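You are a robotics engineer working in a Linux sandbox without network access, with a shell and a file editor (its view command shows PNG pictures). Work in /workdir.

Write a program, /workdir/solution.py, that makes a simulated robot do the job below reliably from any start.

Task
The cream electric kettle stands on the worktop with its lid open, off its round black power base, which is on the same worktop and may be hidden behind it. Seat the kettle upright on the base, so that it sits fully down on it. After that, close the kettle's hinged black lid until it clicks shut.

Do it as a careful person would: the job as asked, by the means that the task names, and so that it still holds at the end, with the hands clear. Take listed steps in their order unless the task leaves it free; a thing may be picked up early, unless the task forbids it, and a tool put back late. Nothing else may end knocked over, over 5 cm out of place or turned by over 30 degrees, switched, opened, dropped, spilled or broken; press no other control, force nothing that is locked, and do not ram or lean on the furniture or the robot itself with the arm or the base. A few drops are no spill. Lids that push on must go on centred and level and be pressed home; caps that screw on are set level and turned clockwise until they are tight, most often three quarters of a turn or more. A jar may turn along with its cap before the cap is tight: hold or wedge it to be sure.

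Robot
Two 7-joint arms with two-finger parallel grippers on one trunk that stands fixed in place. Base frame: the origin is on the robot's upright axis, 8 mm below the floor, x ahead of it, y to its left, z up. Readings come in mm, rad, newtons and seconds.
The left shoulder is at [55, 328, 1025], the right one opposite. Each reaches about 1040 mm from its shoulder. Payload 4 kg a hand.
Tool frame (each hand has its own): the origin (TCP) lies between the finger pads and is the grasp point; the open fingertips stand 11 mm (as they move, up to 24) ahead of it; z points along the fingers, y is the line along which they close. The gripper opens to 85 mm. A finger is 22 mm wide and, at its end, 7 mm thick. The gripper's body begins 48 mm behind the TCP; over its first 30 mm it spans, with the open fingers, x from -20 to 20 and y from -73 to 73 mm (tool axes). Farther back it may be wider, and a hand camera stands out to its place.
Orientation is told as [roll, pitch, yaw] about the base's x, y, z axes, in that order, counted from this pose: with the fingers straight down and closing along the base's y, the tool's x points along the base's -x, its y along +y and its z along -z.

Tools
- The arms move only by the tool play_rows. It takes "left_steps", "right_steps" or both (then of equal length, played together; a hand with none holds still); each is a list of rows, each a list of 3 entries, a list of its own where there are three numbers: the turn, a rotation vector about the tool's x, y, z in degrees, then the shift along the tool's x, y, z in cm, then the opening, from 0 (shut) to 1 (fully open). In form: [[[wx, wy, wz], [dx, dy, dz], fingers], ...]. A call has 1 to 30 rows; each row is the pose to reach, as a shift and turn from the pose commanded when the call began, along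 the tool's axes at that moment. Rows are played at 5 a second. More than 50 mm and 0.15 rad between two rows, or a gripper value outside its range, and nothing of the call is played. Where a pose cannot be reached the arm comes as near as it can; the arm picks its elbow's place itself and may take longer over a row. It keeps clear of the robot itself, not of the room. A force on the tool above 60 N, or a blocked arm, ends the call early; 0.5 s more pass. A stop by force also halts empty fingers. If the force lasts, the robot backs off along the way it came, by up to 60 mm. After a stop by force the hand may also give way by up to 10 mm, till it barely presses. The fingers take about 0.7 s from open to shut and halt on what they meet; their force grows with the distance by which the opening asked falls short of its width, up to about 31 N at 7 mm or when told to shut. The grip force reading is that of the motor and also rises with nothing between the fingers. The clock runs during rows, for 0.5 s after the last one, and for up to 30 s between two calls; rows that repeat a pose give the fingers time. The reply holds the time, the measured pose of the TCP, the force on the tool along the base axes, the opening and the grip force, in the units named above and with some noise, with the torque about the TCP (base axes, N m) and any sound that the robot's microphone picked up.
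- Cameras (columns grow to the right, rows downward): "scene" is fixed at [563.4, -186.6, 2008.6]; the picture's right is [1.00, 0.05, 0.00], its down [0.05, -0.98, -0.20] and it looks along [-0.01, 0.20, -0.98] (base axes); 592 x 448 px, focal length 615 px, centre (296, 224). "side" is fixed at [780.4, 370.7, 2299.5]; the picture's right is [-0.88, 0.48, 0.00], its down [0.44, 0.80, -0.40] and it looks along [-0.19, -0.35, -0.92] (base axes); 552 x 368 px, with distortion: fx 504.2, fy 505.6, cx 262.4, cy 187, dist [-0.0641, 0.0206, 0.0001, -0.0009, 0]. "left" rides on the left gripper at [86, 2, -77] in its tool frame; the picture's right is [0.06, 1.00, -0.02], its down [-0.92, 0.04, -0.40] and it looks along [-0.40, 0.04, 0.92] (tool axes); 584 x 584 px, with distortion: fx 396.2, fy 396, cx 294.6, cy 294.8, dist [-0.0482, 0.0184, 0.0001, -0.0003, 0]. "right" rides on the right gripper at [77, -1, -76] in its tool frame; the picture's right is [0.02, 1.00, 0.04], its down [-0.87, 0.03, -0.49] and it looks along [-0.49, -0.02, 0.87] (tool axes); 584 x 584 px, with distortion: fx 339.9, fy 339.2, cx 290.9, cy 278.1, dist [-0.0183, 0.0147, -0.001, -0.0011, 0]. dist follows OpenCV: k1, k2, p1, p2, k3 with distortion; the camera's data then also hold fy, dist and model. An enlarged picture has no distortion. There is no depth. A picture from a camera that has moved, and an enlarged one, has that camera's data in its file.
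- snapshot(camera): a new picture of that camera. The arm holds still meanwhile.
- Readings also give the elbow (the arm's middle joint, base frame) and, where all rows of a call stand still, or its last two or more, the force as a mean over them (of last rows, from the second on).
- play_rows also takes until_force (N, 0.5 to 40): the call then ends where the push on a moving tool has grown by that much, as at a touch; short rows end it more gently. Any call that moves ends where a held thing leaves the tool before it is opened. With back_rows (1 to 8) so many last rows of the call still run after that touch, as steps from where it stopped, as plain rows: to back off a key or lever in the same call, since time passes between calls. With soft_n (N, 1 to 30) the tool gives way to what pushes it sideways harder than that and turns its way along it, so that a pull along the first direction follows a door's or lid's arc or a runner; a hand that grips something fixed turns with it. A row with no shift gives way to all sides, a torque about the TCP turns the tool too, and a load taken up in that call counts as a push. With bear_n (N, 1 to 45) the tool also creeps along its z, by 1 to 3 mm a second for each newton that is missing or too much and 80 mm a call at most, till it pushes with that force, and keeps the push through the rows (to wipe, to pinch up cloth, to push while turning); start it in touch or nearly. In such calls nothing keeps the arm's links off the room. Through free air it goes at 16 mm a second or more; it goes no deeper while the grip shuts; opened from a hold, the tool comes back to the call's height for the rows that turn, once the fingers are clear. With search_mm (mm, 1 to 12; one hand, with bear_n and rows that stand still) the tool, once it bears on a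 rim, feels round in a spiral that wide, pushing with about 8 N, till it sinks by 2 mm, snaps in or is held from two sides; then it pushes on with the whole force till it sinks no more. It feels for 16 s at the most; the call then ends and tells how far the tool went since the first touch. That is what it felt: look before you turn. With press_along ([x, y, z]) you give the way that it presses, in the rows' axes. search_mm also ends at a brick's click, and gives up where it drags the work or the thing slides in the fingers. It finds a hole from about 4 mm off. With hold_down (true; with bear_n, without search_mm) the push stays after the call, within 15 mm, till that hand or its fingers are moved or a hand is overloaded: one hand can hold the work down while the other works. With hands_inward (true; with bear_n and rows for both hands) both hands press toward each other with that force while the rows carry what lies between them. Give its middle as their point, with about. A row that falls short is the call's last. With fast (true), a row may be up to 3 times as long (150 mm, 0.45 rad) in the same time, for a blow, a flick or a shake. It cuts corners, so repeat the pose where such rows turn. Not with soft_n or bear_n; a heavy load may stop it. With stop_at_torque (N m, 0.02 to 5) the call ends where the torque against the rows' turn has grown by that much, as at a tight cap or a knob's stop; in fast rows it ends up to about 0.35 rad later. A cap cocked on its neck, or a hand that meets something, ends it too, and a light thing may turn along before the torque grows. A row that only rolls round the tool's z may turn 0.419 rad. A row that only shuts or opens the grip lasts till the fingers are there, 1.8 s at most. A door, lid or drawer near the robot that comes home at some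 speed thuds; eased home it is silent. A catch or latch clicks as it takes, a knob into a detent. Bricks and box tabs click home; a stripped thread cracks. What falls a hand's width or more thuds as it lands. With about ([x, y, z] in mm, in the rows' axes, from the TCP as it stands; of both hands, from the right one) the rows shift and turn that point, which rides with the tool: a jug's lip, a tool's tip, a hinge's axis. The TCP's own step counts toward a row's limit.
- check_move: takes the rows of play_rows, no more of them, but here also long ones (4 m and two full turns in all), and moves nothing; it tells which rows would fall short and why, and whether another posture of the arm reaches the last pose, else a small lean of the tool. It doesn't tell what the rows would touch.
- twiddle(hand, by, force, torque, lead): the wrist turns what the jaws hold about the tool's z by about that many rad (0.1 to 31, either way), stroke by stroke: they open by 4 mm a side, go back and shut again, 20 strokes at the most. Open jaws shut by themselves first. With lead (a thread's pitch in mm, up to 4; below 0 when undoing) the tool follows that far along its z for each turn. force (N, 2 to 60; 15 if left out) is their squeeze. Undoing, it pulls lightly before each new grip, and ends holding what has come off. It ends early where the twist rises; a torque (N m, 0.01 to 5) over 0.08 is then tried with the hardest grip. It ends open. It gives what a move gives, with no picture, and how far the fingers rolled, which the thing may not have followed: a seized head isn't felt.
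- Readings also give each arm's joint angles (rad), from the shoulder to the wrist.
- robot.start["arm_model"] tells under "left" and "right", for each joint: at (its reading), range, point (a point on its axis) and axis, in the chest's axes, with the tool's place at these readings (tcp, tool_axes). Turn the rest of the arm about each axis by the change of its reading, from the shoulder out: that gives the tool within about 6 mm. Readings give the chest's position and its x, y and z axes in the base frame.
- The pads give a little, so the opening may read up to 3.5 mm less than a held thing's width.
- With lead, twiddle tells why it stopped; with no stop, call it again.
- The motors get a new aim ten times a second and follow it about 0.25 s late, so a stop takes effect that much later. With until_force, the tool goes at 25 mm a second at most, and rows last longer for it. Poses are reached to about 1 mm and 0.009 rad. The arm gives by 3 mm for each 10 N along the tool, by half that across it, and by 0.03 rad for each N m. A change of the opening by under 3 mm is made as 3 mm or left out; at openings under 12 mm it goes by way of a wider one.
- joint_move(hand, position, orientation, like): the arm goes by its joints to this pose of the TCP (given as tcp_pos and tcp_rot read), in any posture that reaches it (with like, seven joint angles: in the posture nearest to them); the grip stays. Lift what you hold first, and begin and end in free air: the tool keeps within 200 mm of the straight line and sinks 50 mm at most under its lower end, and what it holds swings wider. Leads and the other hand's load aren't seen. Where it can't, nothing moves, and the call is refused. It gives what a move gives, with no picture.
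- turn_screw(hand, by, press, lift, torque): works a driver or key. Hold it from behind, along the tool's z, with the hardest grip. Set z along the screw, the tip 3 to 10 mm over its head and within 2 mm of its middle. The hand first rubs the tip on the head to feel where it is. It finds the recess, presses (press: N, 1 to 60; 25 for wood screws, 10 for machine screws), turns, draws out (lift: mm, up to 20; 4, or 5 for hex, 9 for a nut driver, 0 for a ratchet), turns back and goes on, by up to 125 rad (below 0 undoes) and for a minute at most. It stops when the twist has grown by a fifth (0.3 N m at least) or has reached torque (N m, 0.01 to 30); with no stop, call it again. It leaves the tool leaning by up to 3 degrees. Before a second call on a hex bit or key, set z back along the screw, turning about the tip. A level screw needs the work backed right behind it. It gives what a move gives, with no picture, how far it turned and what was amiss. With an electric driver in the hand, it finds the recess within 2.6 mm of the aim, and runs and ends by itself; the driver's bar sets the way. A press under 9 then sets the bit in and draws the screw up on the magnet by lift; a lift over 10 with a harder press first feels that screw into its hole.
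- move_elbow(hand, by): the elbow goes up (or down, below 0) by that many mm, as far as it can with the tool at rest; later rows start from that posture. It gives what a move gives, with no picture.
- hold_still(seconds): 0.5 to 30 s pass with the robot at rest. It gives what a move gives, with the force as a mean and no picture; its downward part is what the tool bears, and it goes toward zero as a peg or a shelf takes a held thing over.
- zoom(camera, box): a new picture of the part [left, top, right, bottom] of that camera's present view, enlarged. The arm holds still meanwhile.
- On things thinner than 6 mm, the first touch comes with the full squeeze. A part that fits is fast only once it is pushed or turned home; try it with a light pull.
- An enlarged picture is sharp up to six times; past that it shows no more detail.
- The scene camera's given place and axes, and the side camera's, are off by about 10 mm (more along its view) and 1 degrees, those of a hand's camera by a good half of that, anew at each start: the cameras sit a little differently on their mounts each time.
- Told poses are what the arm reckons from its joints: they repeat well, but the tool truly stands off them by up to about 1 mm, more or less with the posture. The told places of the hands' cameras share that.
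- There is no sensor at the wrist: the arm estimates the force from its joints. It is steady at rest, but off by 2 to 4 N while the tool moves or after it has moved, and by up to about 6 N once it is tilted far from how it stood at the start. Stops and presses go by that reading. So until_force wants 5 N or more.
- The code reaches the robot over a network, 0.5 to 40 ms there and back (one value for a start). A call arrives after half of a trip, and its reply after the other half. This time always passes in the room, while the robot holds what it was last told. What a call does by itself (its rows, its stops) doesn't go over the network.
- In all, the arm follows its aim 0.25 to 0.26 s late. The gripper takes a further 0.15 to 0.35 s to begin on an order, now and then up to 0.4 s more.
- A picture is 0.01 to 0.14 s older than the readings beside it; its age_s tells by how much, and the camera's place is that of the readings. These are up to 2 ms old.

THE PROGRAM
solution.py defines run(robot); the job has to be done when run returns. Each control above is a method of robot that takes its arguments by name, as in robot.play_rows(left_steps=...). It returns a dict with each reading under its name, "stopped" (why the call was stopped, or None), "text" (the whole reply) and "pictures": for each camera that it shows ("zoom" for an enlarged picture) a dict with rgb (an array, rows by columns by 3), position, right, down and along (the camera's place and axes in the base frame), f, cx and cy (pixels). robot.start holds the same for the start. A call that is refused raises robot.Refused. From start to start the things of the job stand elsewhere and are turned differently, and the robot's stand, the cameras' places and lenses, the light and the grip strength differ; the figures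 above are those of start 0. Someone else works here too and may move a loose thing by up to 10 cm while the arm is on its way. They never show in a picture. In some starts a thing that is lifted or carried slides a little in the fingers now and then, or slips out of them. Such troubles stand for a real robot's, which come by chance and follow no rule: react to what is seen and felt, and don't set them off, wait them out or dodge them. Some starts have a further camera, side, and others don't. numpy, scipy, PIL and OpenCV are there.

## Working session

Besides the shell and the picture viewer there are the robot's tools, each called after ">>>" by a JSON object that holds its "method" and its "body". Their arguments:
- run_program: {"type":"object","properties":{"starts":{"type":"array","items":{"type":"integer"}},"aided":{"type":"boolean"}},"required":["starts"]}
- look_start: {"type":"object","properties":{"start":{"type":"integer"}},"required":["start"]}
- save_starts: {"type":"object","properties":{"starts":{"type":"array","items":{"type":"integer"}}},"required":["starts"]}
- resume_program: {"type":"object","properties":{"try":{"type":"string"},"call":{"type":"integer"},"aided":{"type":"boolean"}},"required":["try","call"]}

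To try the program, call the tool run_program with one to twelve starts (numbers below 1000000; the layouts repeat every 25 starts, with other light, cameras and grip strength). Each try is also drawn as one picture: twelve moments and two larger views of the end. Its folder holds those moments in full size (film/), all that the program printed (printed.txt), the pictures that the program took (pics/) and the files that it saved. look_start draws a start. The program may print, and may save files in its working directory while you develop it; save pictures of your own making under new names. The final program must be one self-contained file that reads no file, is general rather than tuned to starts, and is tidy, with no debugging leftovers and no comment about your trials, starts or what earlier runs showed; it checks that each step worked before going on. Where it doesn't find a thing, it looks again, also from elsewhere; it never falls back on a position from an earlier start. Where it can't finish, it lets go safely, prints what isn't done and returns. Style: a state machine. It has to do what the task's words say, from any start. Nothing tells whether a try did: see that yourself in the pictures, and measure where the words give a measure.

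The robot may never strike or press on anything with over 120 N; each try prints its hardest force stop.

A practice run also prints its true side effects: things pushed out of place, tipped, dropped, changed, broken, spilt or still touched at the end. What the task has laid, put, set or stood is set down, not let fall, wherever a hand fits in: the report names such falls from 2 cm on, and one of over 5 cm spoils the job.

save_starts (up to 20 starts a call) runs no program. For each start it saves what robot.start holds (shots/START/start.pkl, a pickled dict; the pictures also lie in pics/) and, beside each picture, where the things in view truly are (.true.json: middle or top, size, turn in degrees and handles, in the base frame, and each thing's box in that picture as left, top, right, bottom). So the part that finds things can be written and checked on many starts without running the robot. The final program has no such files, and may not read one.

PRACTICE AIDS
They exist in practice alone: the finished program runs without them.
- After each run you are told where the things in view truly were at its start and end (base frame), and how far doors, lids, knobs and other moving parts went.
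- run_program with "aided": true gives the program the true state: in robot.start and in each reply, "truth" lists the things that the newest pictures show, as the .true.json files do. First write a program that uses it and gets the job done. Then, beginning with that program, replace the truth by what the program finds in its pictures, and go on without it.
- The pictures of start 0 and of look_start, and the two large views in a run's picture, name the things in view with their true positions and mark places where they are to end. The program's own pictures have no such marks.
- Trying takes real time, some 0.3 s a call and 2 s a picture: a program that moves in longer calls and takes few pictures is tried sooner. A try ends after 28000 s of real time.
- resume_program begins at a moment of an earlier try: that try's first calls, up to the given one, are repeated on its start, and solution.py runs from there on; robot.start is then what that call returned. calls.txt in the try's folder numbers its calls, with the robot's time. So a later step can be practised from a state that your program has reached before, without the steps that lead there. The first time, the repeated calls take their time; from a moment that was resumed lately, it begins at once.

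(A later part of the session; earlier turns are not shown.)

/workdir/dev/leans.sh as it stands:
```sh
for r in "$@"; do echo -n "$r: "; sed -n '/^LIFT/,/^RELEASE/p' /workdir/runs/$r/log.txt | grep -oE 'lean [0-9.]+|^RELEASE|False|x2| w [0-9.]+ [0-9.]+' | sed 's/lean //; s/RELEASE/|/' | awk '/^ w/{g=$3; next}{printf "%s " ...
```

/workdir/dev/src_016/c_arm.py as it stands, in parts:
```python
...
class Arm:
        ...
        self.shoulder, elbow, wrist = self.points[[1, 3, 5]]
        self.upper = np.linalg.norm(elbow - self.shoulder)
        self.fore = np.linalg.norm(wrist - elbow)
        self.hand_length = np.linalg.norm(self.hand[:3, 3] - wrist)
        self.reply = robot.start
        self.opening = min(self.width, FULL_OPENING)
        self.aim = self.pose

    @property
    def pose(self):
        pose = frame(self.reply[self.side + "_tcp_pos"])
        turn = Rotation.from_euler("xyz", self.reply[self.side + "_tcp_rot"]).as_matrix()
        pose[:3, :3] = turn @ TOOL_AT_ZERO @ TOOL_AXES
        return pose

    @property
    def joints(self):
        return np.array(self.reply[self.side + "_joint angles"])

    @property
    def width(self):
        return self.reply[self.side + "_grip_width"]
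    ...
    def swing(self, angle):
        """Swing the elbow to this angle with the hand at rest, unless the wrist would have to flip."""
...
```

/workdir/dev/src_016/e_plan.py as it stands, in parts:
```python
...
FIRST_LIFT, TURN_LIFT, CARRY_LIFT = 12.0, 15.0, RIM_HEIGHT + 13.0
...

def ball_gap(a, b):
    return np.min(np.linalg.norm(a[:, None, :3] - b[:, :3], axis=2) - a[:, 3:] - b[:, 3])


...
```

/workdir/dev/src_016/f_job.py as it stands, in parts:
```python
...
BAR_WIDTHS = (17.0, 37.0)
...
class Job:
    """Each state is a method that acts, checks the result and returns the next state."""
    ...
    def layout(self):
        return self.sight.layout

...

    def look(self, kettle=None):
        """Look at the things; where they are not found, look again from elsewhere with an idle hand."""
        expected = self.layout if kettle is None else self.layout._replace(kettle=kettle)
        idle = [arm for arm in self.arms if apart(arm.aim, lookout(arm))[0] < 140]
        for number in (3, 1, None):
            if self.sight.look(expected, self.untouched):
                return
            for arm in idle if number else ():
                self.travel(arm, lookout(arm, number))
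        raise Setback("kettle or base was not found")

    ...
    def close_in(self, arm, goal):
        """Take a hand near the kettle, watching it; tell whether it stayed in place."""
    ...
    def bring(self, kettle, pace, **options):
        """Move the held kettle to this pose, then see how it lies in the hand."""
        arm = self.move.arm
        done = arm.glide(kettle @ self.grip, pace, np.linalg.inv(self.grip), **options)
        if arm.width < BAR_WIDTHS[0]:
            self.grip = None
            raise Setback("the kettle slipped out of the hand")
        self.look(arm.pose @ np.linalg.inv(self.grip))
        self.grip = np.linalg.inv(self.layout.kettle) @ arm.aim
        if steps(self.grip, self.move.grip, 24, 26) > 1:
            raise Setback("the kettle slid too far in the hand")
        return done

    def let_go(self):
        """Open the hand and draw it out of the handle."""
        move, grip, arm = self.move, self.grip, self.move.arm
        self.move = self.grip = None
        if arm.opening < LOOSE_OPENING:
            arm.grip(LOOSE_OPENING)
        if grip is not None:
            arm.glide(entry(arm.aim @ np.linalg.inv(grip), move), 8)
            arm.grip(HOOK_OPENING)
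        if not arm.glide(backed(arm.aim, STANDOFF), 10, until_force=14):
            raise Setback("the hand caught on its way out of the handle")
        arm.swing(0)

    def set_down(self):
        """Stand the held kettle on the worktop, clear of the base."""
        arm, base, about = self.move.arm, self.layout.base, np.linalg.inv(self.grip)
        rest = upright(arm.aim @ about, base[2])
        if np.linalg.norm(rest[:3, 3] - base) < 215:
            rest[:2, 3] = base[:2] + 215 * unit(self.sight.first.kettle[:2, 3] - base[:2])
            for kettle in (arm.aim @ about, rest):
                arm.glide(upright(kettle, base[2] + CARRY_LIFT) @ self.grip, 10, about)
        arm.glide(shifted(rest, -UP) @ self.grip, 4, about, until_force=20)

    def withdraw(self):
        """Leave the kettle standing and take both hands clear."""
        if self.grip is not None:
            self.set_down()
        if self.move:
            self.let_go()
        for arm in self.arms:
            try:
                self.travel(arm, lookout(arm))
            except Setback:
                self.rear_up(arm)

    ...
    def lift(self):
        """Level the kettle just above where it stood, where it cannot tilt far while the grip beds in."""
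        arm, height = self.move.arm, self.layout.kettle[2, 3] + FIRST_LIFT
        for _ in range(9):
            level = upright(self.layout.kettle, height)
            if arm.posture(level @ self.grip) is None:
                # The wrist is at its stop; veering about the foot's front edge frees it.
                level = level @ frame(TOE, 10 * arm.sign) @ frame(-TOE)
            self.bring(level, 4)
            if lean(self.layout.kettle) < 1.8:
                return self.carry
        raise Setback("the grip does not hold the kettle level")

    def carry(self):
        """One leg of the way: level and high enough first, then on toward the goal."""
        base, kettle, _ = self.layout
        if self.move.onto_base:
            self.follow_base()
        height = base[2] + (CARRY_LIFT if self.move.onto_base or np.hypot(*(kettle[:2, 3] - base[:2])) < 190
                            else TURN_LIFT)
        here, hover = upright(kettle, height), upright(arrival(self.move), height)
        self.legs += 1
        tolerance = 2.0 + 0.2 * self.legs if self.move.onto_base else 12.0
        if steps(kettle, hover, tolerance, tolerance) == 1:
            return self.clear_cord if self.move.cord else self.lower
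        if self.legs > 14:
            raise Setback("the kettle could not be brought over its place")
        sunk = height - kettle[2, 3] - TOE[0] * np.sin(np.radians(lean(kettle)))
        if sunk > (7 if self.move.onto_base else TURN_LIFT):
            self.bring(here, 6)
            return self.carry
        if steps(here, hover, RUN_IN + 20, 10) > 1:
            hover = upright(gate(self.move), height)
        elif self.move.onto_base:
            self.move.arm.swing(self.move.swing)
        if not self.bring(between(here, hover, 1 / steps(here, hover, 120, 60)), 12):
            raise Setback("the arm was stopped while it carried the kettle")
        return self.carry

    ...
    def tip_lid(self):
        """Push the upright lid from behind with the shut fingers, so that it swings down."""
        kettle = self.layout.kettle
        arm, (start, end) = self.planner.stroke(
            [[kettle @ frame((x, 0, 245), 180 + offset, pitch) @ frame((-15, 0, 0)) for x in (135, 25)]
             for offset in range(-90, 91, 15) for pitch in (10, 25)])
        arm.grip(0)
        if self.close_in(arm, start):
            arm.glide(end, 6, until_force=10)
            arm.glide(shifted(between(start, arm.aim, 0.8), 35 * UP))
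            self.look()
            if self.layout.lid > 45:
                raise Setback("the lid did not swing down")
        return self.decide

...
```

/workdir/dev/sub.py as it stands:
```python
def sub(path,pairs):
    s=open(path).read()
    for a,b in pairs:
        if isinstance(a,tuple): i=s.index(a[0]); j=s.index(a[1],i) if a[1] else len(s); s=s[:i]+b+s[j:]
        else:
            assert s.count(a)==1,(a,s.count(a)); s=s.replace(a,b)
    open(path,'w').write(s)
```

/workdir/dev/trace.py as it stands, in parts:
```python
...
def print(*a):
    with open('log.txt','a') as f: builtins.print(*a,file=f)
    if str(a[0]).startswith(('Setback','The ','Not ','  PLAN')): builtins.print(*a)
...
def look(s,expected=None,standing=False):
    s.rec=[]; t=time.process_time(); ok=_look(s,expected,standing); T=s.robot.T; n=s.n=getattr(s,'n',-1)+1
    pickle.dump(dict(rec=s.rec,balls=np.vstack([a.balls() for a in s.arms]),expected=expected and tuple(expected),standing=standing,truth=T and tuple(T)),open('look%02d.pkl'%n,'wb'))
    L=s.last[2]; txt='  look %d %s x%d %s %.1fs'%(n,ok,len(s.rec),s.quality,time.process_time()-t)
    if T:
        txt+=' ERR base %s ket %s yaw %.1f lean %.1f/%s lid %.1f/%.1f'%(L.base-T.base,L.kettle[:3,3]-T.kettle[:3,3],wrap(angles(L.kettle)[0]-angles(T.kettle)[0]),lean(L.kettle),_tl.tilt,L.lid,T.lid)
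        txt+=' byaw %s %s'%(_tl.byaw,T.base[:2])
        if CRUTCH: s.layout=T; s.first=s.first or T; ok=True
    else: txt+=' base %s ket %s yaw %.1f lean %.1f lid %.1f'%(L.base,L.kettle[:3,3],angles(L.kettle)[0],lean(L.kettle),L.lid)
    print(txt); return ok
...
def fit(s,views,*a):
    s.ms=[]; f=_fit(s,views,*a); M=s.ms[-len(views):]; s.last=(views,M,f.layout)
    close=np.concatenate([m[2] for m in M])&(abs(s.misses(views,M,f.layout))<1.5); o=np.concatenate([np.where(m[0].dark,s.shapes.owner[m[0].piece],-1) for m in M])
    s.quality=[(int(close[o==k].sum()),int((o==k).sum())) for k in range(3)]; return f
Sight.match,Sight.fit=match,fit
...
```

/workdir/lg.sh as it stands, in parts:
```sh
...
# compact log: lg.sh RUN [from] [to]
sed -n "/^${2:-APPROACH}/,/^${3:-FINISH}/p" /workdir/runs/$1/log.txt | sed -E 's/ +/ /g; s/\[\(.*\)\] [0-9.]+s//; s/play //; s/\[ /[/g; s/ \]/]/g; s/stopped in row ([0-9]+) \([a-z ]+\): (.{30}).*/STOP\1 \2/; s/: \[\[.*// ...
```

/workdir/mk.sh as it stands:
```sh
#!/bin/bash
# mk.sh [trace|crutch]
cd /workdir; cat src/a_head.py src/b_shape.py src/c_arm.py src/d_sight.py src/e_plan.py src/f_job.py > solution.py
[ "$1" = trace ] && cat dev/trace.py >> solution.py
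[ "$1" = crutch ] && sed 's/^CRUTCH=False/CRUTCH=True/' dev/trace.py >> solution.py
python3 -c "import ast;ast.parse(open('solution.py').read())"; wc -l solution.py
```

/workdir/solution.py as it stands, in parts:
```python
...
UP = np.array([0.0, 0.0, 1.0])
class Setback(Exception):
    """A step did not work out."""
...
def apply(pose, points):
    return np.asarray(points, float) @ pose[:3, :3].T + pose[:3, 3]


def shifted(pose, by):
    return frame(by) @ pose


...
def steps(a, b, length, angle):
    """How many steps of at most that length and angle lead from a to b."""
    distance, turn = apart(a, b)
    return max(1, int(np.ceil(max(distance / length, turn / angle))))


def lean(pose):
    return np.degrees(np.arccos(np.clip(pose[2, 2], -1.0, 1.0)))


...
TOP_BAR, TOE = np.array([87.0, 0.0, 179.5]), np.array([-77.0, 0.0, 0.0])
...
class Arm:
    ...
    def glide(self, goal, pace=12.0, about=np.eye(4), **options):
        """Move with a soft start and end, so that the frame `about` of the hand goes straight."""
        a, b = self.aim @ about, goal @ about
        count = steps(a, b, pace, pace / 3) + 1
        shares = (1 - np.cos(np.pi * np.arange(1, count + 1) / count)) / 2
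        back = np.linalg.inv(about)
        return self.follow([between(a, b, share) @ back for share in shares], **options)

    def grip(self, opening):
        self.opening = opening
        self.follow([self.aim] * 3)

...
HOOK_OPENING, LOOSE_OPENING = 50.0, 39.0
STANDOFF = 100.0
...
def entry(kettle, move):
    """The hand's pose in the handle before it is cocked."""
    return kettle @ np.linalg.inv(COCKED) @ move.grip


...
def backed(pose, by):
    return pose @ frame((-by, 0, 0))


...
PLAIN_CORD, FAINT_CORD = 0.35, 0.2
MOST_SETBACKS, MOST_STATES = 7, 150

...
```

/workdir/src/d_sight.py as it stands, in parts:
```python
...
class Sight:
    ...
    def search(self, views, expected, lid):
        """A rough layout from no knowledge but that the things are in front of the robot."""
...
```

```bash
cd /workdir && export OMP_NUM_THREADS=1; cat > /tmp/e.py <<'EOF'
exec(open('dev/sub.py').read())
sub('src/f_job.py',[
("        arm, height = self.move.arm, self.layout.kettle[2, 3] + FIRST_LIFT\n",
 "        arm, height = self.move.arm, self.layout.kettle[2, 3] + droop(self.layout.kettle) + FIRST_LIFT\n"),
('''        sunk = height - kettle[2, 3] - TOE[0] * np.sin(np.radians(lean(kettle)))
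        if sunk > (7''','''        if height - kettle[2, 3] + droop(kettle) > (7'''),
('''        if self.close_in(arm, start):
            arm.glide(end, 4''','''        if self.close_in(arm, start) and self.layout.lid < 45:
            arm.glide(end, 4'''),
])
sub('src/e_plan.py',[("def ball_gap(",'''def droop(kettle):
    """How far the lowest point of the kettle's foot lies under its middle."""
    return -TOE[0] * np.sin(np.radians(lean(kettle)))


def ball_gap(''')])
sub('dev/trace.py',[("s.last=(views,M,f.layout)","s.last=(views,M,f.layout); s.Q=getattr(s,'Q',[])[-8:]"),
("for k in range(3)]; return f","for k in range(3)]; s.Q.append((f.layout,s.quality)); s.last=(0,0,f.layout); return f"),
("    L=s.last[2];","    if ok: s.quality=[q for l,q in s.Q if l is s.layout][0]\n    L=s.layout if ok else s.last[2];")])
EOF
python3 /tmp/e.py; cat > dev/rimtest.py <<'EOF'

_lower=Job.lower
def lower(s):
    if s.move.onto_base and not hasattr(s,'did'):
        s.did=True; k=int(s.layout.base[0])%3; off=np.array([(-45,10,0),(-100,-15,0),(-15,0,0)][k],float); print('  PLAN rim test',off)
        s.bring(shifted(s.move.goal,off+20*UP),5); s.bring(shifted(s.move.goal,off+8*UP),3,until_force=15)
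        s.move.arm.grip(70); s.grip=None
        raise Setback('test')
    return _lower(s)
Job.lower=lower
EOF
./mk.sh trace; cat dev/rimtest.py >> solution.py
```

```text
1318 solution.py
```

>>> {"method": "run_program", "body": {"starts": [25,26,27,30,33,36], "aided": true}}

```text
start 25: the program ran to its end; ended at 416 s after 275 calls; force stops 0; side effects: none; picture: runs/017_start25/film.png
truly, at the start (base frame, mm): kettle middle [597.0, -11.0, 1016.0], turned 153.0 degrees; kettle base top [841.0, -25.0, 935.0], turned -2.0 degrees; kettle lid middle [577.0, -2.0, 1174.0], turned to 82.0 degrees (shut 0.0, open 82.0); towel warmer door middle [657.0, -429.0, 1117.0], turned to 0.0 degrees (shut 0.0, open 110.0); sponge middle [597.0, 221.0, 934.0]; kettle switch middle [619.0, 86.0, 940.0], turned to 0.0 degrees (shut 0.0, open 14.0)
truly, at the end (base frame, mm): kettle middle [809.0, -22.0, 1032.0], turned 177.0 degrees; kettle base top [841.0, -25.0, 935.0], turned -2.0 degrees; kettle lid middle [837.0, -24.0, 1133.0], turned to -0.0 degrees (shut 0.0, open 82.0); towel warmer door middle [657.0, -429.0, 1117.0], turned to 0.0 degrees (shut 0.0, open 110.0); sponge middle [597.0, 221.0, 934.0]; dish cloth middle [813.0, -434.0, 1259.0], its own corners [[683.0, -294.0, 1259.0], [673.0, -554.0, 1259.0], [935.0, -568.0, 1259.0], [946.0, -308.0, 1261.0]], 100% lying open
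truly, parts that move: kettle lid turns from 0 (shut) to 82 (open) degrees: 82 at the start, -0 to 82 on the way, -0 at the end; towel warmer door turns from 0 (shut) to 110 (open) degrees: 0 at the start, 0 to 0 on the way, 0 at the end; kettle switch turns from 0 (shut) to 14 (open) degrees: 0 at the start, 0 to 0 on the way, 0 at the end; tap spout turns from 0 (shut) to 60 (open) degrees: 0 at the start, 0 to 0 on the way, 0 at the end; soap dispenser pump slides from 0 (shut) to 13 (open) mm: -0 at the start, -0 to -0 on the way, -0 at the end
  PLAN cord 0 51 0.14
  PLAN 33.9 left offset -70 from [625.1 -24.4 917.9] 153 to [840.7 -23.4 934.1] 177 swing 0 1.4s
  PLAN rim test [-45.  10.   0.]
Setback in lower: test
  PLAN cord 280 57 0.14
  PLAN 41.6 left offset -70 from [791.4 -12.9 940.9] 177 to [840.5 -23.1 933.6] 177 swing 0 1.3s
The kettle is seated on its base.
The lid is shut.

start 26: the program ran to its end; ended at 415 s after 258 calls; force stops 0; side effects: none; picture: runs/017_start26/film.png
truly, at the start (base frame, mm): kettle middle [575.0, -102.0, 1016.0], turned -10.0 degrees; kettle base top [828.0, -154.0, 935.0], turned -7.0 degrees; kettle lid middle [597.0, -105.0, 1174.0], turned to 82.0 degrees (shut 0.0, open 82.0); kettle switch middle [581.0, -201.0, 940.0], turned to 0.0 degrees (shut 0.0, open 14.0); towel warmer door middle [610.0, -541.0, 1117.0], turned to 0.0 degrees (shut 0.0, open 110.0); sponge middle [577.0, 108.0, 934.0]
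truly, at the end (base frame, mm): kettle middle [804.0, -134.0, 1032.0], turned 141.0 degrees; kettle base top [828.0, -154.0, 935.0], turned -6.0 degrees; kettle lid middle [825.0, -152.0, 1133.0], turned to -0.0 degrees (shut 0.0, open 82.0); towel warmer door middle [610.0, -541.0, 1117.0], turned to 0.0 degrees (shut 0.0, open 110.0); sponge middle [577.0, 108.0, 934.0]; dish cloth middle [766.0, -559.0, 1259.0], its own corners [[649.0, -408.0, 1259.0], [616.0, -666.0, 1259.0], [876.0, -703.0, 1259.0], [909.0, -445.0, 1261.0]], 100% lying open
truly, parts that move: kettle lid turns from 0 (shut) to 82 (open) degrees: 82 at the start, -0 to 82 on the way, -0 at the end; kettle switch turns from 0 (shut) to 14 (open) degrees: 0 at the start, 0 to 0 on the way, 0 at the end; towel warmer door turns from 0 (shut) to 110 (open) degrees: 0 at the start, 0 to 0 on the way, 0 at the end; top right counter drawer slides from 0 (shut) to 475 (open) mm: 0 at the start, 0 to 0 on the way, 0 at the end; soap dispenser pump slides from 0 (shut) to 13 (open) mm: -0 at the start, -0 to -0 on the way, -0 at the end
  PLAN cord 304 42 0.16
  PLAN 22.8 left offset 94 from [543.1 -96.8 917.2] -11 to [ 827.5 -155.2  933.4] 105 swing 60 1.8s
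  PLAN rim test [-15.   0.   0.]
Setback in lower: test
  PLAN cord 0 0 0.00
  PLAN 39.7 right offset 70 from [ 807.4 -149.   938. ] 110 to [ 827.1 -154.3  933.7] 141 swing 0 1.8s
The kettle is seated on its base.
The lid is shut.

start 27: the program ran to its end; ended at 418 s after 231 calls; force stops 0; side effects: none; picture: runs/017_start27/film.png
truly, at the start (base frame, mm): kettle middle [649.0, 4.0, 1012.0], turned 9.0 degrees; kettle base top [943.0, 23.0, 930.0], turned -59.0 degrees; kettle lid middle [671.0, 7.0, 1170.0], turned to 82.0 degrees (shut 0.0, open 82.0); sponge middle [517.0, 217.0, 930.0]; towel warmer door middle [704.0, -411.0, 1113.0], turned to 0.0 degrees (shut 0.0, open 110.0); kettle switch middle [687.0, -88.0, 936.0], turned to -0.0 degrees (shut 0.0, open 14.0); towel warmer switch middle [716.0, -560.0, 948.0], turned to -7.0 degrees (shut -7.0, open 7.0)
truly, at the end (base frame, mm): kettle middle [928.0, 49.0, 1028.0], turned 124.0 degrees; kettle lid middle [943.0, 25.0, 1128.0], turned to -0.0 degrees (shut 0.0, open 82.0); towel warmer door middle [704.0, -411.0, 1113.0], turned to 0.0 degrees (shut 0.0, open 110.0); sponge middle [517.0, 217.0, 930.0]
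truly, parts that move: kettle lid turns from 0 (shut) to 82 (open) degrees: 82 at the start, -0 to 82 on the way, -0 at the end; towel warmer door turns from 0 (shut) to 110 (open) degrees: 0 at the start, 0 to 0 on the way, 0 at the end; kettle switch turns from 0 (shut) to 14 (open) degrees: -0 at the start, -0 to -0 on the way, 0 at the end; towel warmer switch turns from -7 (shut) to 7 (open) degrees: -7 at the start, -7 to -7 on the way, -7 at the end; tap spout turns from 0 (shut) to 60 (open) degrees: 0 at the start, 0 to 0 on the way, 0 at the end; soap dispenser pump slides from 0 (shut) to 12 (open) mm: -0 at the start, -0 to -0 on the way, -0 at the end; tap lever turns from 0 (shut) to 40 (open) degrees: 0 at the start, 0 to 0 on the way, 0 at the end
  PLAN cord 0 33 0.14
  PLAN 27.7 left offset 82 from [618.2  -0.9 913.2] 9 to [944.5  23.1 929.4] 105 swing 45 2.2s
  PLAN 30.8 left offset 82 from [526.2  12.  913.1] 10 to [945.5  22.9 929.3] 105 swing 45 2.2s
  PLAN rim test [-45.  10.   0.]
Setback in lower: test
  PLAN cord 296 54 0.22
  PLAN 34.4 left offset 70 from [897.9  31.6 937.3] 106 to [943.7  22.7 929. ] 123 swing 45 2.1s
The kettle is seated on its base.
The lid is shut.

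start 30: the program ran to its end; ended at 1719 s after 636 calls; force stops 0; side effects: kettle tipped; picture: runs/017_start30/film.png
truly, at the start (base frame, mm): kettle middle [606.0, 24.0, 1003.0], turned 152.0 degrees; kettle base top [870.0, 13.0, 922.0], turned 0.0 degrees; kettle lid middle [587.0, 34.0, 1162.0], turned to 82.0 degrees (shut 0.0, open 82.0); sponge middle [564.0, 234.0, 922.0]; towel warmer door middle [696.0, -395.0, 1105.0], turned to 0.0 degrees (shut 0.0, open 110.0); kettle switch middle [631.0, 120.0, 928.0], turned to -0.0 degrees (shut 0.0, open 14.0); towel warmer switch middle [695.0, -544.0, 940.0], turned to -7.0 degrees (shut -7.0, open 7.0)
truly, at the end (base frame, mm): kettle middle [355.0, -409.0, 79.0], turned 26.0 degrees; kettle base top [870.0, 13.0, 922.0], turned 0.0 degrees; kettle lid middle [402.0, -528.0, 56.0], turned to 28.0 degrees (shut 0.0, open 82.0); towel warmer door middle [696.0, -395.0, 1105.0], turned to 0.0 degrees (shut 0.0, open 110.0); sponge middle [564.0, 234.0, 922.0]; dish cloth middle [852.0, -396.0, 1246.0], its own corners [[719.0, -259.0, 1247.0], [715.0, -519.0, 1247.0], [977.0, -527.0, 1247.0], [982.0, -267.0, 1248.0]], 100% lying open
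truly, parts that move: kettle lid turns from 0 (shut) to 82 (open) degrees: 82 at the start, 2.6 to 82 on the way, 28 at the end; towel warmer door turns from 0 (shut) to 110 (open) degrees: 0 at the start, 0 to 0 on the way, 0 at the end; kettle switch turns from 0 (shut) to 14 (open) degrees: -0 at the start, -0 to -0 on the way, -0 at the end; towel warmer switch turns from -7 (shut) to 7 (open) degrees: -7 at the start, -7 to -7 on the way, -7 at the end; soap dispenser pump slides from 0 (shut) to 14 (open) mm: -0 at the start, -0 to -0 on the way, -0 at the end
  PLAN cord 16 42 0.10
  PLAN 25.1 right offset 94 from [633.2   9.4 905.3] 152 to [869.7  14.4 921.5] 114 swing 30 1.7s
  PLAN rim test [-100.  -15.    0.]
Setback in lower: test
Setback in survey: kettle or base was not found
Setback in survey: kettle or base was not found
Setback in survey: kettle or base was not found
Setback in survey: kettle or base was not found
Setback in survey: kettle or base was not found
Setback in survey: kettle or base was not found
Not done: the kettle is not seated on its base.
Not done: the lid has not clicked shut.

start 33: the program ran to its end; ended at 408 s after 249 calls; force stops 0; side effects: none; picture: runs/017_start33/film.png
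truly, at the start (base frame, mm): kettle middle [579.0, -15.0, 1005.0], turned 166.0 degrees; kettle base top [850.0, -46.0, 924.0], turned -4.0 degrees; kettle lid middle [558.0, -11.0, 1163.0], turned to 82.0 degrees (shut 0.0, open 82.0); towel warmer door middle [649.0, -442.0, 1106.0], turned to 0.0 degrees (shut 0.0, open 110.0); sponge middle [599.0, 182.0, 923.0]; kettle switch middle [579.0, 84.0, 929.0], turned to -0.0 degrees (shut 0.0, open 14.0); towel warmer switch middle [639.0, -591.0, 941.0], turned to -7.0 degrees (shut -7.0, open 7.0)
truly, at the end (base frame, mm): kettle middle [819.0, -49.0, 1021.0], turned -174.0 degrees; kettle base top [850.0, -46.0, 924.0], turned -4.0 degrees; kettle lid middle [846.0, -47.0, 1122.0], turned to -0.0 degrees (shut 0.0, open 82.0); towel warmer door middle [649.0, -442.0, 1106.0], turned to 0.0 degrees (shut 0.0, open 110.0); sponge middle [599.0, 182.0, 923.0]; dish cloth middle [805.0, -454.0, 1248.0], its own corners [[681.0, -308.0, 1248.0], [660.0, -568.0, 1248.0], [921.0, -593.0, 1248.0], [943.0, -334.0, 1250.0]], 100% lying open
truly, parts that move: kettle lid turns from 0 (shut) to 82 (open) degrees: 82 at the start, -0 to 82 on the way, -0 at the end; towel warmer door turns from 0 (shut) to 110 (open) degrees: 0 at the start, 0 to 0 on the way, 0 at the end; kettle switch turns from 0 (shut) to 14 (open) degrees: -0 at the start, -0 to -0 on the way, 0 at the end; towel warmer switch turns from -7 (shut) to 7 (open) degrees: -7 at the start, -7 to -7 on the way, -7 at the end; soap dispenser pump slides from 0 (shut) to 13 (open) mm: -0 at the start, -0 to -0 on the way, -0 at the end
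  PLAN cord 4 51 0.16
  PLAN 41.5 left offset -70 from [609.3 -23.5 906. ] 166 to [850.1 -47.6 922.2] -174 swing 0 1.7s
  PLAN rim test [-45.  10.   0.]
Setback in lower: test
  PLAN cord 268 63 0.31
  PLAN 41.5 left offset -70 from [801.6 -37.1 930. ] -175 to [849.5 -47.7 922.3] -174 swing 0 1.6s
The kettle is seated on its base.
The lid is shut.

start 36: the program ran to its end; ended at 1730 s after 628 calls; force stops 0; side effects: kettle tipped; kettle on the floor; picture: runs/017_start36/film.png
truly, at the start (base frame, mm): kettle middle [574.0, 3.0, 1011.0], turned -151.0 degrees; kettle base top [853.0, -27.0, 929.0], turned -2.0 degrees; kettle lid middle [555.0, -8.0, 1169.0], turned to 82.0 degrees (shut 0.0, open 82.0); towel warmer door middle [669.0, -431.0, 1112.0], turned to 0.0 degrees (shut 0.0, open 110.0); sponge middle [566.0, 188.0, 929.0]; kettle switch middle [507.0, 76.0, 935.0], turned to 0.0 degrees (shut 0.0, open 14.0)
truly, at the end (base frame, mm): kettle middle [308.0, -66.0, 90.0], turned -26.0 degrees; kettle base top [853.0, -27.0, 929.0], turned -2.0 degrees; kettle lid middle [228.0, -198.0, 47.0], turned to 82.0 degrees (shut 0.0, open 82.0); towel warmer door middle [669.0, -431.0, 1112.0], turned to 0.0 degrees (shut 0.0, open 110.0); sponge middle [545.0, 202.0, 929.0]; dish cloth middle [825.0, -436.0, 1253.0], its own corners [[696.0, -296.0, 1254.0], [684.0, -556.0, 1254.0], [947.0, -570.0, 1254.0], [958.0, -311.0, 1256.0]], 100% lying open
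truly, parts that move: kettle lid turns from 0 (shut) to 82 (open) degrees: 82 at the start, 2.6 to 82 on the way, 82 at the end; towel warmer door turns from 0 (shut) to 110 (open) degrees: 0 at the start, 0 to 0 on the way, 0 at the end; kettle switch turns from 0 (shut) to 14 (open) degrees: 0 at the start, 0 to 0 on the way, -0 at the end; tap spout turns from 0 (shut) to 60 (open) degrees: 0 at the start, 0 to 0 on the way, 0 at the end; towel warmer switch turns from -7 (shut) to 7 (open) degrees: -7 at the start, -7 to -7 on the way, -7 at the end; soap dispenser pump slides from 0 (shut) to 12 (open) mm: -0 at the start, -0 to -0 on the way, -0 at the end
  PLAN cord 24 42 0.12
  PLAN 28.4 left offset -94 from [602.2  17.  912.4] -152 to [853.5 -28.3 928.6] -147 swing 0 1.6s
  PLAN rim test [-100.  -15.    0.]
Setback in lower: test
Setback in survey: kettle or base was not found
Setback in survey: kettle or base was not found
Setback in survey: kettle or base was not found
Setback in survey: kettle or base was not found
Setback in survey: kettle or base was not found
Setback in survey: kettle or base was not found
Not done: the kettle is not seated on its base.
Not done: the lid has not clicked shut.
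```

```bash
cd /workdir; for s in 30 36 33; do echo == $s; sed -n '/rim test/,/^SURVEY/p' runs/017_start$s/log.txt | sed -E 's/ +/ /g; s/\[\(.*\)\] [0-9.]+s//' | cut -c1-170; done
```

```text
== 30
 PLAN rim test [-100. -15. 0.]
 play right 190.7 [728.2, 77.4, 1120.4] F [3.7, 2.8, -6.7] w 28.9 31.1 [ 0.1 0.8 -0.7 1.7 -0.2 -0.9 2.4] 
 look 14 True x1  ERR base [-1.2 1.5 0.7] ket [-0.2 1.2 1.6] yaw 0.1 lean 0.3/0 lid 81.6/81.9 byaw -90.0 [870. 13.]
 play right 193.1 [728.4, 78.1, 1107.8] F [3.3, 2.2, -6.7] w 28.9 31.0 [ 0.1 0.8 -0.7 1.7 -0.2 -0.9 2.4] 
 look 15 True x1  ERR base [-1.2 1.6 0.7] ket [-0.5 0.5 1. ] yaw 0.1 lean 0.2/0 lid 81.6/81.9 byaw -90.0 [870. 13.]
 play right 195.6 [726.4, 79.5, 1111.6] F [-0.7, 3.2, 1.6] w 70.9 0.3 [ 0.2 0.8 -0.7 1.7 -0.2 -0.9 2.4] 
Setback in lower: test
RECOVER
 play right 200.4 [639.6, 31.5, 1108.2] F [3.5, 2.1, -7.5] w 69.2 0.1 [ 0.1 0.7 -0.8 2.1 -0.2 -1.1 2.3] 
SURVEY
== 36
 PLAN rim test [-100. -15. 0.]
 play left 196.0 [677.2, -85.5, 1127.0] F [2.3, 5.3, -7.6] w 29.1 26.4 [ 0.2 0.7 -0.1 1.7 1. -1. 1.2] 
 look 12 True x1  ERR base [ 0.6 -0.8 0.3] ket [ 0.1 -1.1 1.7] yaw -0.0 lean 0.5/0 lid 81.6/81.9 byaw -92.0 [853. -27.]
 play left 198.7 [678.1, -84.7, 1115.1] F [1.3, 5.8, -6.8] w 29.1 26.5 [ 0.2 0.7 -0.1 1.7 1. -1. 1.2] 
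 look 13 True x1  ERR base [ 0.7 -0.8 0.3] ket [-0.4 -0.4 0.2] yaw -0.0 lean 0.1/0 lid 81.3/81.9 byaw -92.0 [853. -27.]
 play left 201.3 [676.1, -86.0, 1120.9] F [-1.7, 5.6, 2.4] w 69.7 0.1 [ 0.2 0.7 -0.1 1.7 1. -1. 1.2] 
Setback in lower: test
RECOVER
 play left 206.1 [630.0, 3.1, 1116.2] F [2.1, 3.1, -3.3] w 70.7 2.2 [ 0.1 0.6 -0.1 1.9 1.1 -1.2 1.2] 
SURVEY
== 33
 PLAN rim test [-45. 10. 0.]
 play left 189.2 [715.5, -41.8, 1121.6] F [4.0, -2.7, -8.6] w 29.1 27.7 [ 0.1 0.8 -0.1 1.5 1.1 -1.1 1.1] 
 look 15 True x1  ERR base [-0.9 -1.7 0.4] ket [-1. -2.4 0. ] yaw -0.6 lean 0.2/0 lid 81.8/81.9 byaw -94.0 [850. -46.]
 play left 192.6 [715.9, -41.0, 1110.0] F [2.8, -2.4, -10.5] w 29.1 27.7 [ 0.1 0.8 -0.1 1.5 1.1 -1.1 1.1] 
 look 16 True x1  ERR base [-1. -1.7 0.5] ket [-0.2 -2.1 0.1] yaw 0.1 lean 0.2/0 lid 81.7/81.9 byaw -94.0 [850. -46.]
 play left 195.9 [715.4, -41.9, 1110.7] F [2.7, -2.8, -0.9] w 70.4 0.1 [ 0.1 0.8 -0.1 1.5 1.1 -1.1 1.1] 
Setback in lower: test
RECOVER
 play left 200.7 [673.7, 49.0, 1106.7] F [2.9, -2.2, -1.3] w 70.4 0.1 [-0.1 0.7 -0.1 1.7 1.2 -1.3 1.1] 
SURVEY
```

```bash
cd /workdir; cat > dev/t_force.py <<'EOF'
import re,glob,numpy as np
np.set_printoptions(precision=1,suppress=True,linewidth=200)
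A=[];B=[];C=[];D=[]
for f in sorted(glob.glob('/workdir/runs/01[2-6]*/log.txt')):
    st='';seq=[]
    for l in open(f):
        if l[0]!=' ': st=l.strip(); seq.append([st,[]])
        m=re.search(r'play .* F (\[.*?\])',l)
        if m and seq: seq[-1][1].append(eval(m[1])[2])
    for s,F in seq:
        if s=='GRASP' and F: e=F[0]
        if s=='RELEASE' and len(F)==4: A.append(F[3]-F[2]); B.append(F[3]-e)
        if s=='CARRY' and F: C.append(F[0]-e)
for x in (A,B,C): x=np.sort(x); print(len(x),x[:6],x[-6:],np.median(x))
EOF
python3 dev/t_force.py
```

```text
49 [-3.4 -2.1 -1.6 -1.3 -1.2 -1.1] [1.1 1.1 1.2 1.5 1.8 2.6] -0.2
49 [-3.4 -3.2 -2.5 -2.4 -2.4 -2.1] [2.1 2.1 2.4 3.3 3.5 3.6] -0.20000000000000018
173 [-12.2 -12.2 -11.6 -11.4 -11.2 -11.2] [-5.1 -5.1 -4.4 -4.4 -4.4 -3.9] -8.8
```

```bash
cd /workdir && export OMP_NUM_THREADS=1; cat > /tmp/e.py <<'EOF'
exec(open('dev/sub.py').read())
sub('src/c_arm.py',[('''    @property
    def clicked(self):''','''    @property
    def load(self):
        return -self.reply[self.side + "_wrist_force"][2]

    @property
    def clicked(self):''')])
sub('src/f_job.py',[
('''    def look(self, kettle=None):''','''    @property
    def hooked(self):
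        return np.linalg.norm(apply(self.layout.kettle, TOP_BAR) - self.move.arm.aim[:3, 3]) < 45

    def look(self, kettle=None):'''),
(("        if arm.width < BAR_WIDTHS[0]:","    def set_down("),'''        self.look(arm.pose @ np.linalg.inv(self.grip))
        self.grip, loose = np.linalg.inv(self.layout.kettle) @ arm.aim, arm.width < BAR_WIDTHS[0]
        if loose and not (self.hooked and lean(self.layout.kettle) > 3):
            self.grip = None
            raise Setback("the kettle slipped out of the hand")
        if loose or steps(self.grip, self.move.grip, 24, 26) > 1:
            raise Setback("the kettle slid too far in the hand")
        return done

    def let_go(self):
        """Open the hand and draw it out of the handle; tell whether the kettle was seen to stay behind."""
        arm, kettle = self.move.arm, self.layout.kettle
        if arm.opening < LOOSE_OPENING:
            arm.grip(LOOSE_OPENING)
        if self.grip is not None:
            kettle = arm.aim @ np.linalg.inv(self.grip)
            arm.glide(entry(kettle, self.move), 8)
            arm.grip(HOOK_OPENING)
        unladen = arm.load
        arm.glide(backed(arm.aim, STANDOFF), 10, until_force=14)
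        seen = self.sight.look(self.layout._replace(kettle=kettle), self.untouched)
        if self.hooked if seen else arm.load > unladen + 4.5:
            arm.grip(0)
            self.grip = self.move.grip
            raise Setback("the hand caught in the handle")
        self.move = self.grip = None
        arm.swing(0)
        return seen

'''),
('''        self.let_go()
        self.look()
        return self.decide
''','''        return self.decide if self.let_go() else self.recover
'''),
])
EOF
python3 /tmp/e.py; cat > dev/sliptest.py <<'EOF'

_carry=Job.carry
def carry(s):
    d=np.hypot(*(s.layout.kettle[:2,3]-s.layout.base[:2])); k=int(s.layout.base[0])%3
    if s.move.onto_base and not hasattr(s,'did') and s.legs>0 and d<(400,170,30)[k]:
        s.did=True; print('  PLAN slip test at %.0f'%d)
        s.move.arm.grip(48); s.move.arm.grip(0); s.bring(s.layout.kettle,5)
    return _carry(s)
Job.carry=carry
EOF
./mk.sh trace; cat dev/sliptest.py >> solution.py; rm -rf runs/017*/pics runs/017_start3[06]/look*
```

```text
1331 solution.py
```

>>> {"method": "run_program", "body": {"starts": [25,26,27,30,33,36], "aided": true}}

```text
start 25: the program ran to its end; ended at 242 s after 163 calls; force stops 0; side effects: none; picture: runs/018_start25/film.png
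truly, at the start (base frame, mm): kettle middle [597.0, -11.0, 1016.0], turned 153.0 degrees; kettle base top [841.0, -25.0, 935.0], turned -2.0 degrees; kettle lid middle [577.0, -2.0, 1174.0], turned to 82.0 degrees (shut 0.0, open 82.0); towel warmer door middle [657.0, -429.0, 1117.0], turned to 0.0 degrees (shut 0.0, open 110.0); sponge middle [597.0, 221.0, 934.0]; kettle switch middle [619.0, 86.0, 940.0], turned to 0.0 degrees (shut 0.0, open 14.0)
truly, at the end (base frame, mm): kettle middle [809.0, -22.0, 1032.0], turned 177.0 degrees; kettle base top [841.0, -25.0, 935.0], turned -2.0 degrees; kettle lid middle [837.0, -24.0, 1133.0], turned to -0.0 degrees (shut 0.0, open 82.0); towel warmer door middle [657.0, -429.0, 1117.0], turned to 0.0 degrees (shut 0.0, open 110.0); sponge middle [597.0, 221.0, 934.0]; dish cloth middle [813.0, -434.0, 1259.0], its own corners [[683.0, -294.0, 1259.0], [673.0, -554.0, 1259.0], [935.0, -568.0, 1259.0], [946.0, -308.0, 1261.0]], 100% lying open
truly, parts that move: kettle lid turns from 0 (shut) to 82 (open) degrees: 82 at the start, -0 to 82 on the way, -0 at the end; towel warmer door turns from 0 (shut) to 110 (open) degrees: 0 at the start, 0 to 0 on the way, 0 at the end; kettle switch turns from 0 (shut) to 14 (open) degrees: 0 at the start, 0 to 0 on the way, 0 at the end; tap spout turns from 0 (shut) to 60 (open) degrees: 0 at the start, 0 to 0 on the way, 0 at the end; soap dispenser pump slides from 0 (shut) to 13 (open) mm: -0 at the start, -0 to -0 on the way, -0 at the end
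  PLAN cord 356 51 0.13
  PLAN 33.8 left offset -70 from [624.8 -24.3 918. ] 153 to [840.4 -23.2 934.2] 177 swing 0 1.2s
  PLAN slip test at 204
The kettle is seated on its base.
The lid is shut.

start 26: the program ran to its end; ended at 266 s after 194 calls; force stops 0; side effects: none; picture: runs/018_start26/film.png
truly, at the start (base frame, mm): kettle middle [575.0, -102.0, 1016.0], turned -10.0 degrees; kettle base top [828.0, -154.0, 935.0], turned -7.0 degrees; kettle lid middle [597.0, -105.0, 1174.0], turned to 82.0 degrees (shut 0.0, open 82.0); kettle switch middle [581.0, -201.0, 940.0], turned to 0.0 degrees (shut 0.0, open 14.0); towel warmer door middle [610.0, -541.0, 1117.0], turned to 0.0 degrees (shut 0.0, open 110.0); sponge middle [577.0, 108.0, 934.0]
truly, at the end (base frame, mm): kettle middle [819.0, -124.0, 1032.0], turned 105.0 degrees; kettle base top [828.0, -154.0, 935.0], turned -7.0 degrees; kettle lid middle [826.0, -151.0, 1133.0], turned to -0.0 degrees (shut 0.0, open 82.0); towel warmer door middle [610.0, -541.0, 1117.0], turned to 0.0 degrees (shut 0.0, open 110.0); sponge middle [577.0, 108.0, 934.0]; dish cloth middle [766.0, -559.0, 1259.0], its own corners [[649.0, -408.0, 1259.0], [616.0, -666.0, 1259.0], [876.0, -703.0, 1259.0], [909.0, -445.0, 1261.0]], 100% lying open
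truly, parts that move: kettle lid turns from 0 (shut) to 82 (open) degrees: 82 at the start, -0 to 82 on the way, -0 at the end; kettle switch turns from 0 (shut) to 14 (open) degrees: 0 at the start, 0 to 0 on the way, 0 at the end; towel warmer door turns from 0 (shut) to 110 (open) degrees: 0 at the start, 0 to 0 on the way, 0 at the end; top right counter drawer slides from 0 (shut) to 475 (open) mm: 0 at the start, 0 to 0 on the way, 0 at the end; soap dispenser pump slides from 0 (shut) to 13 (open) mm: -0 at the start, -0 to -0 on the way, -0 at the end
  PLAN cord 324 45 0.17
  PLAN 22.8 left offset 94 from [543.1 -96.9 917.2] -11 to [ 827.5 -155.3  933.4] 105 swing 60 1.6s
  PLAN 24.7 left offset 82 from [ 494.3 -142.7  917.1] -10 to [ 827.7 -155.2  933.3] 105 swing 30 1.7s
  PLAN slip test at 1
The kettle is seated on its base.
The lid is shut.

start 27: the program ran to its end; ended at 237 s after 136 calls; force stops 0; side effects: none; picture: runs/018_start27/film.png
truly, at the start (base frame, mm): kettle middle [649.0, 4.0, 1012.0], turned 9.0 degrees; kettle base top [943.0, 23.0, 930.0], turned -59.0 degrees; kettle lid middle [671.0, 7.0, 1170.0], turned to 82.0 degrees (shut 0.0, open 82.0); sponge middle [517.0, 217.0, 930.0]; towel warmer door middle [704.0, -411.0, 1113.0], turned to 0.0 degrees (shut 0.0, open 110.0); kettle switch middle [687.0, -88.0, 936.0], turned to -0.0 degrees (shut 0.0, open 14.0); towel warmer switch middle [716.0, -560.0, 948.0], turned to -7.0 degrees (shut -7.0, open 7.0)
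truly, at the end (base frame, mm): kettle middle [939.0, 54.0, 1028.0], turned 106.0 degrees; kettle lid middle [946.0, 27.0, 1128.0], turned to -0.0 degrees (shut 0.0, open 82.0); towel warmer door middle [704.0, -411.0, 1113.0], turned to 0.0 degrees (shut 0.0, open 110.0); sponge middle [517.0, 217.0, 930.0]
truly, parts that move: kettle lid turns from 0 (shut) to 82 (open) degrees: 82 at the start, -0 to 82 on the way, -0 at the end; towel warmer door turns from 0 (shut) to 110 (open) degrees: 0 at the start, 0 to 0 on the way, 0 at the end; kettle switch turns from 0 (shut) to 14 (open) degrees: -0 at the start, -0 to -0 on the way, 0 at the end; towel warmer switch turns from -7 (shut) to 7 (open) degrees: -7 at the start, -7 to -7 on the way, -7 at the end; tap spout turns from 0 (shut) to 60 (open) degrees: 0 at the start, 0 to 0 on the way, 0 at the end; soap dispenser pump slides from 0 (shut) to 12 (open) mm: -0 at the start, -0 to -0 on the way, -0 at the end; tap lever turns from 0 (shut) to 40 (open) degrees: 0 at the start, 0 to 0 on the way, 0 at the end
  PLAN cord 0 33 0.14
  PLAN 27.7 left offset 82 from [618.   -0.9 913.3] 9 to [944.4  23.  929.5] 105 swing 45 1.9s
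  PLAN slip test at 329
The kettle is seated on its base.
The lid is shut.

start 30: the program ran to its end; ended at 266 s after 182 calls; force stops 0; side effects: none; picture: runs/018_start30/film.png
truly, at the start (base frame, mm): kettle middle [606.0, 24.0, 1003.0], turned 152.0 degrees; kettle base top [870.0, 13.0, 922.0], turned 0.0 degrees; kettle lid middle [587.0, 34.0, 1162.0], turned to 82.0 degrees (shut 0.0, open 82.0); sponge middle [564.0, 234.0, 922.0]; towel warmer door middle [696.0, -395.0, 1105.0], turned to 0.0 degrees (shut 0.0, open 110.0); kettle switch middle [631.0, 120.0, 928.0], turned to -0.0 degrees (shut 0.0, open 14.0); towel warmer switch middle [695.0, -544.0, 940.0], turned to -7.0 degrees (shut -7.0, open 7.0)
truly, at the end (base frame, mm): kettle middle [857.0, 42.0, 1019.0], turned 115.0 degrees; kettle base top [870.0, 13.0, 922.0], turned 0.0 degrees; kettle lid middle [868.0, 16.0, 1120.0], turned to -0.0 degrees (shut 0.0, open 82.0); towel warmer door middle [696.0, -395.0, 1105.0], turned to 0.0 degrees (shut 0.0, open 110.0); sponge middle [564.0, 234.0, 922.0]; dish cloth middle [852.0, -396.0, 1246.0], its own corners [[719.0, -259.0, 1247.0], [715.0, -519.0, 1247.0], [977.0, -527.0, 1247.0], [982.0, -267.0, 1248.0]], 100% lying open
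truly, parts that move: kettle lid turns from 0 (shut) to 82 (open) degrees: 82 at the start, -0 to 82 on the way, -0 at the end; towel warmer door turns from 0 (shut) to 110 (open) degrees: 0 at the start, 0 to 0 on the way, 0 at the end; kettle switch turns from 0 (shut) to 14 (open) degrees: -0 at the start, -0 to -0 on the way, 0 at the end; towel warmer switch turns from -7 (shut) to 7 (open) degrees: -7 at the start, -7 to -7 on the way, -7 at the end; soap dispenser pump slides from 0 (shut) to 14 (open) mm: -0 at the start, -0 to -0 on the way, -0 at the end
  PLAN cord 356 51 0.11
  PLAN 25.1 right offset 94 from [633.2   9.7 905.5] 152 to [869.6  14.8 921.7] 114 swing 30 1.5s
  PLAN slip test at 89
The kettle is seated on its base.
The lid is shut.

start 33: the program ran to its end; ended at 257 s after 176 calls; force stops 0; side effects: none; picture: runs/018_start33/film.png
truly, at the start (base frame, mm): kettle middle [579.0, -15.0, 1005.0], turned 166.0 degrees; kettle base top [850.0, -46.0, 924.0], turned -4.0 degrees; kettle lid middle [558.0, -11.0, 1163.0], turned to 82.0 degrees (shut 0.0, open 82.0); towel warmer door middle [649.0, -442.0, 1106.0], turned to 0.0 degrees (shut 0.0, open 110.0); sponge middle [599.0, 182.0, 923.0]; kettle switch middle [579.0, 84.0, 929.0], turned to -0.0 degrees (shut 0.0, open 14.0); towel warmer switch middle [639.0, -591.0, 941.0], turned to -7.0 degrees (shut -7.0, open 7.0)
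truly, at the end (base frame, mm): kettle middle [819.0, -50.0, 1021.0], turned -174.0 degrees; kettle base top [850.0, -46.0, 924.0], turned -4.0 degrees; kettle lid middle [847.0, -47.0, 1122.0], turned to -0.0 degrees (shut 0.0, open 82.0); towel warmer door middle [649.0, -442.0, 1106.0], turned to 0.0 degrees (shut 0.0, open 110.0); sponge middle [599.0, 182.0, 923.0]; dish cloth middle [805.0, -454.0, 1248.0], its own corners [[681.0, -308.0, 1248.0], [660.0, -568.0, 1248.0], [921.0, -593.0, 1248.0], [943.0, -334.0, 1250.0]], 100% lying open
truly, parts that move: kettle lid turns from 0 (shut) to 82 (open) degrees: 82 at the start, -0 to 82 on the way, -0 at the end; towel warmer door turns from 0 (shut) to 110 (open) degrees: 0 at the start, 0 to 0 on the way, 0 at the end; kettle switch turns from 0 (shut) to 14 (open) degrees: -0 at the start, -0 to -0 on the way, 0 at the end; towel warmer switch turns from -7 (shut) to 7 (open) degrees: -7 at the start, -7 to -7 on the way, -7 at the end; soap dispenser pump slides from 0 (shut) to 13 (open) mm: -0 at the start, -0 to -0 on the way, -0 at the end
  PLAN cord 60 60 0.19
  PLAN 41.5 left offset -70 from [609.1 -23.3 906.2] 166 to [849.9 -47.3 922.4] -174 swing 0 1.5s
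  PLAN 41.5 left offset -70 from [ 632.1 -109.5  906.2] 165 to [849.8 -47.8 922.4] -174 swing 0 1.5s
  PLAN slip test at 222
The kettle is seated on its base.
The lid is shut.

start 36: the program ran to its end; ended at 266 s after 190 calls; force stops 0; side effects: none; picture: runs/018_start36/film.png
truly, at the start (base frame, mm): kettle middle [574.0, 3.0, 1011.0], turned -151.0 degrees; kettle base top [853.0, -27.0, 929.0], turned -2.0 degrees; kettle lid middle [555.0, -8.0, 1169.0], turned to 82.0 degrees (shut 0.0, open 82.0); towel warmer door middle [669.0, -431.0, 1112.0], turned to 0.0 degrees (shut 0.0, open 110.0); sponge middle [566.0, 188.0, 929.0]; kettle switch middle [507.0, 76.0, 935.0], turned to 0.0 degrees (shut 0.0, open 14.0)
truly, at the end (base frame, mm): kettle middle [827.0, -43.0, 1027.0], turned -147.0 degrees; kettle base top [853.0, -27.0, 929.0], turned -2.0 degrees; kettle lid middle [850.0, -28.0, 1127.0], turned to -0.0 degrees (shut 0.0, open 82.0); towel warmer door middle [669.0, -431.0, 1112.0], turned to 0.0 degrees (shut 0.0, open 110.0); sponge middle [566.0, 188.0, 929.0]; dish cloth middle [825.0, -436.0, 1253.0], its own corners [[696.0, -296.0, 1254.0], [684.0, -556.0, 1254.0], [947.0, -570.0, 1254.0], [958.0, -311.0, 1256.0]], 100% lying open
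truly, parts that move: kettle lid turns from 0 (shut) to 82 (open) degrees: 82 at the start, -0 to 82 on the way, -0 at the end; towel warmer door turns from 0 (shut) to 110 (open) degrees: 0 at the start, 0 to 0 on the way, 0 at the end; kettle switch turns from 0 (shut) to 14 (open) degrees: 0 at the start, 0 to 0 on the way, 0 at the end; tap spout turns from 0 (shut) to 60 (open) degrees: 0 at the start, 0 to 0 on the way, 0 at the end; towel warmer switch turns from -7 (shut) to 7 (open) degrees: -7 at the start, -7 to -7 on the way, -7 at the end; soap dispenser pump slides from 0 (shut) to 12 (open) mm: -0 at the start, -0 to -0 on the way, -0 at the end
  PLAN cord 40 42 0.11
  PLAN 28.4 left offset -94 from [601.8  17.2 912.5] -152 to [853.1 -28.  928.7] -147 swing 0 1.4s
  PLAN slip test at 87
The kettle is seated on its base.
The lid is shut.
```

```bash
cd /workdir && bash dev/leans.sh $(ls runs | grep -E '^018'); for s in 25 26 27 30 33 36; do sed -n '/slip test/,/^LOWER/p' runs/018_start$s/log.txt | grep -oE 'lid [0-9./]+' | tr '\n' ' '; echo; done; ./mk.sh trace; cat dev/rimtest.py >> solution.py; sed -i 's/^MOST_SETBACKS, MOST_STATES = 7/MOST_SETBACKS, MOST_STATES = 4/' solution.py
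```

```text
018_start25: 2.8 0.7 0.2 0.5 1.0 0.6 0.1 |  grip 37.9
018_start26: 3.1 1.3 0.5 2.0 1.6 1.0 0.2 2.8 0.1 0.2 0.1 |  grip 40.6
018_start27: 0.4 0.3 1.2 1.1 1.0 0.6 0.8 0.2 |  grip 27.8
018_start30: 0.5 0.7 0.2 0.2 4.3 0.8 0.2 0.2 |  grip 31.2
018_start33: 1.0 0.7 11.3 0.7 0.1 0.2 0.4 0.3 |  grip 27.8
018_start36: 0.3 0.4 4.4 0.3 0.2 6.3 4.1 0.5 3.3 0.3 0.3 0.2 |  grip 27.3
lid 3.3/2.9 lid 3.1/2.9 lid 2.9/2.9 
lid 81.8/81.7 lid 81.8/81.7 lid 82.0/81.7 
lid 2.5/2.9 lid 3.1/2.9 lid 2.4/2.9 lid 3.1/2.9 lid 3.3/2.9 
lid 81.8/81.7 lid 82.1/81.8 lid 81.9/81.8 
lid 3.1/2.9 lid 2.9/2.9 lid 2.8/2.9 lid 2.9/2.9 lid 3.3/2.9 
lid 81.6/81.6 lid 81.8/81.7 lid 81.5/81.7 lid 82.1/81.9 lid 82.2/81.9 lid 82.1/81.9 
1331 solution.py
```

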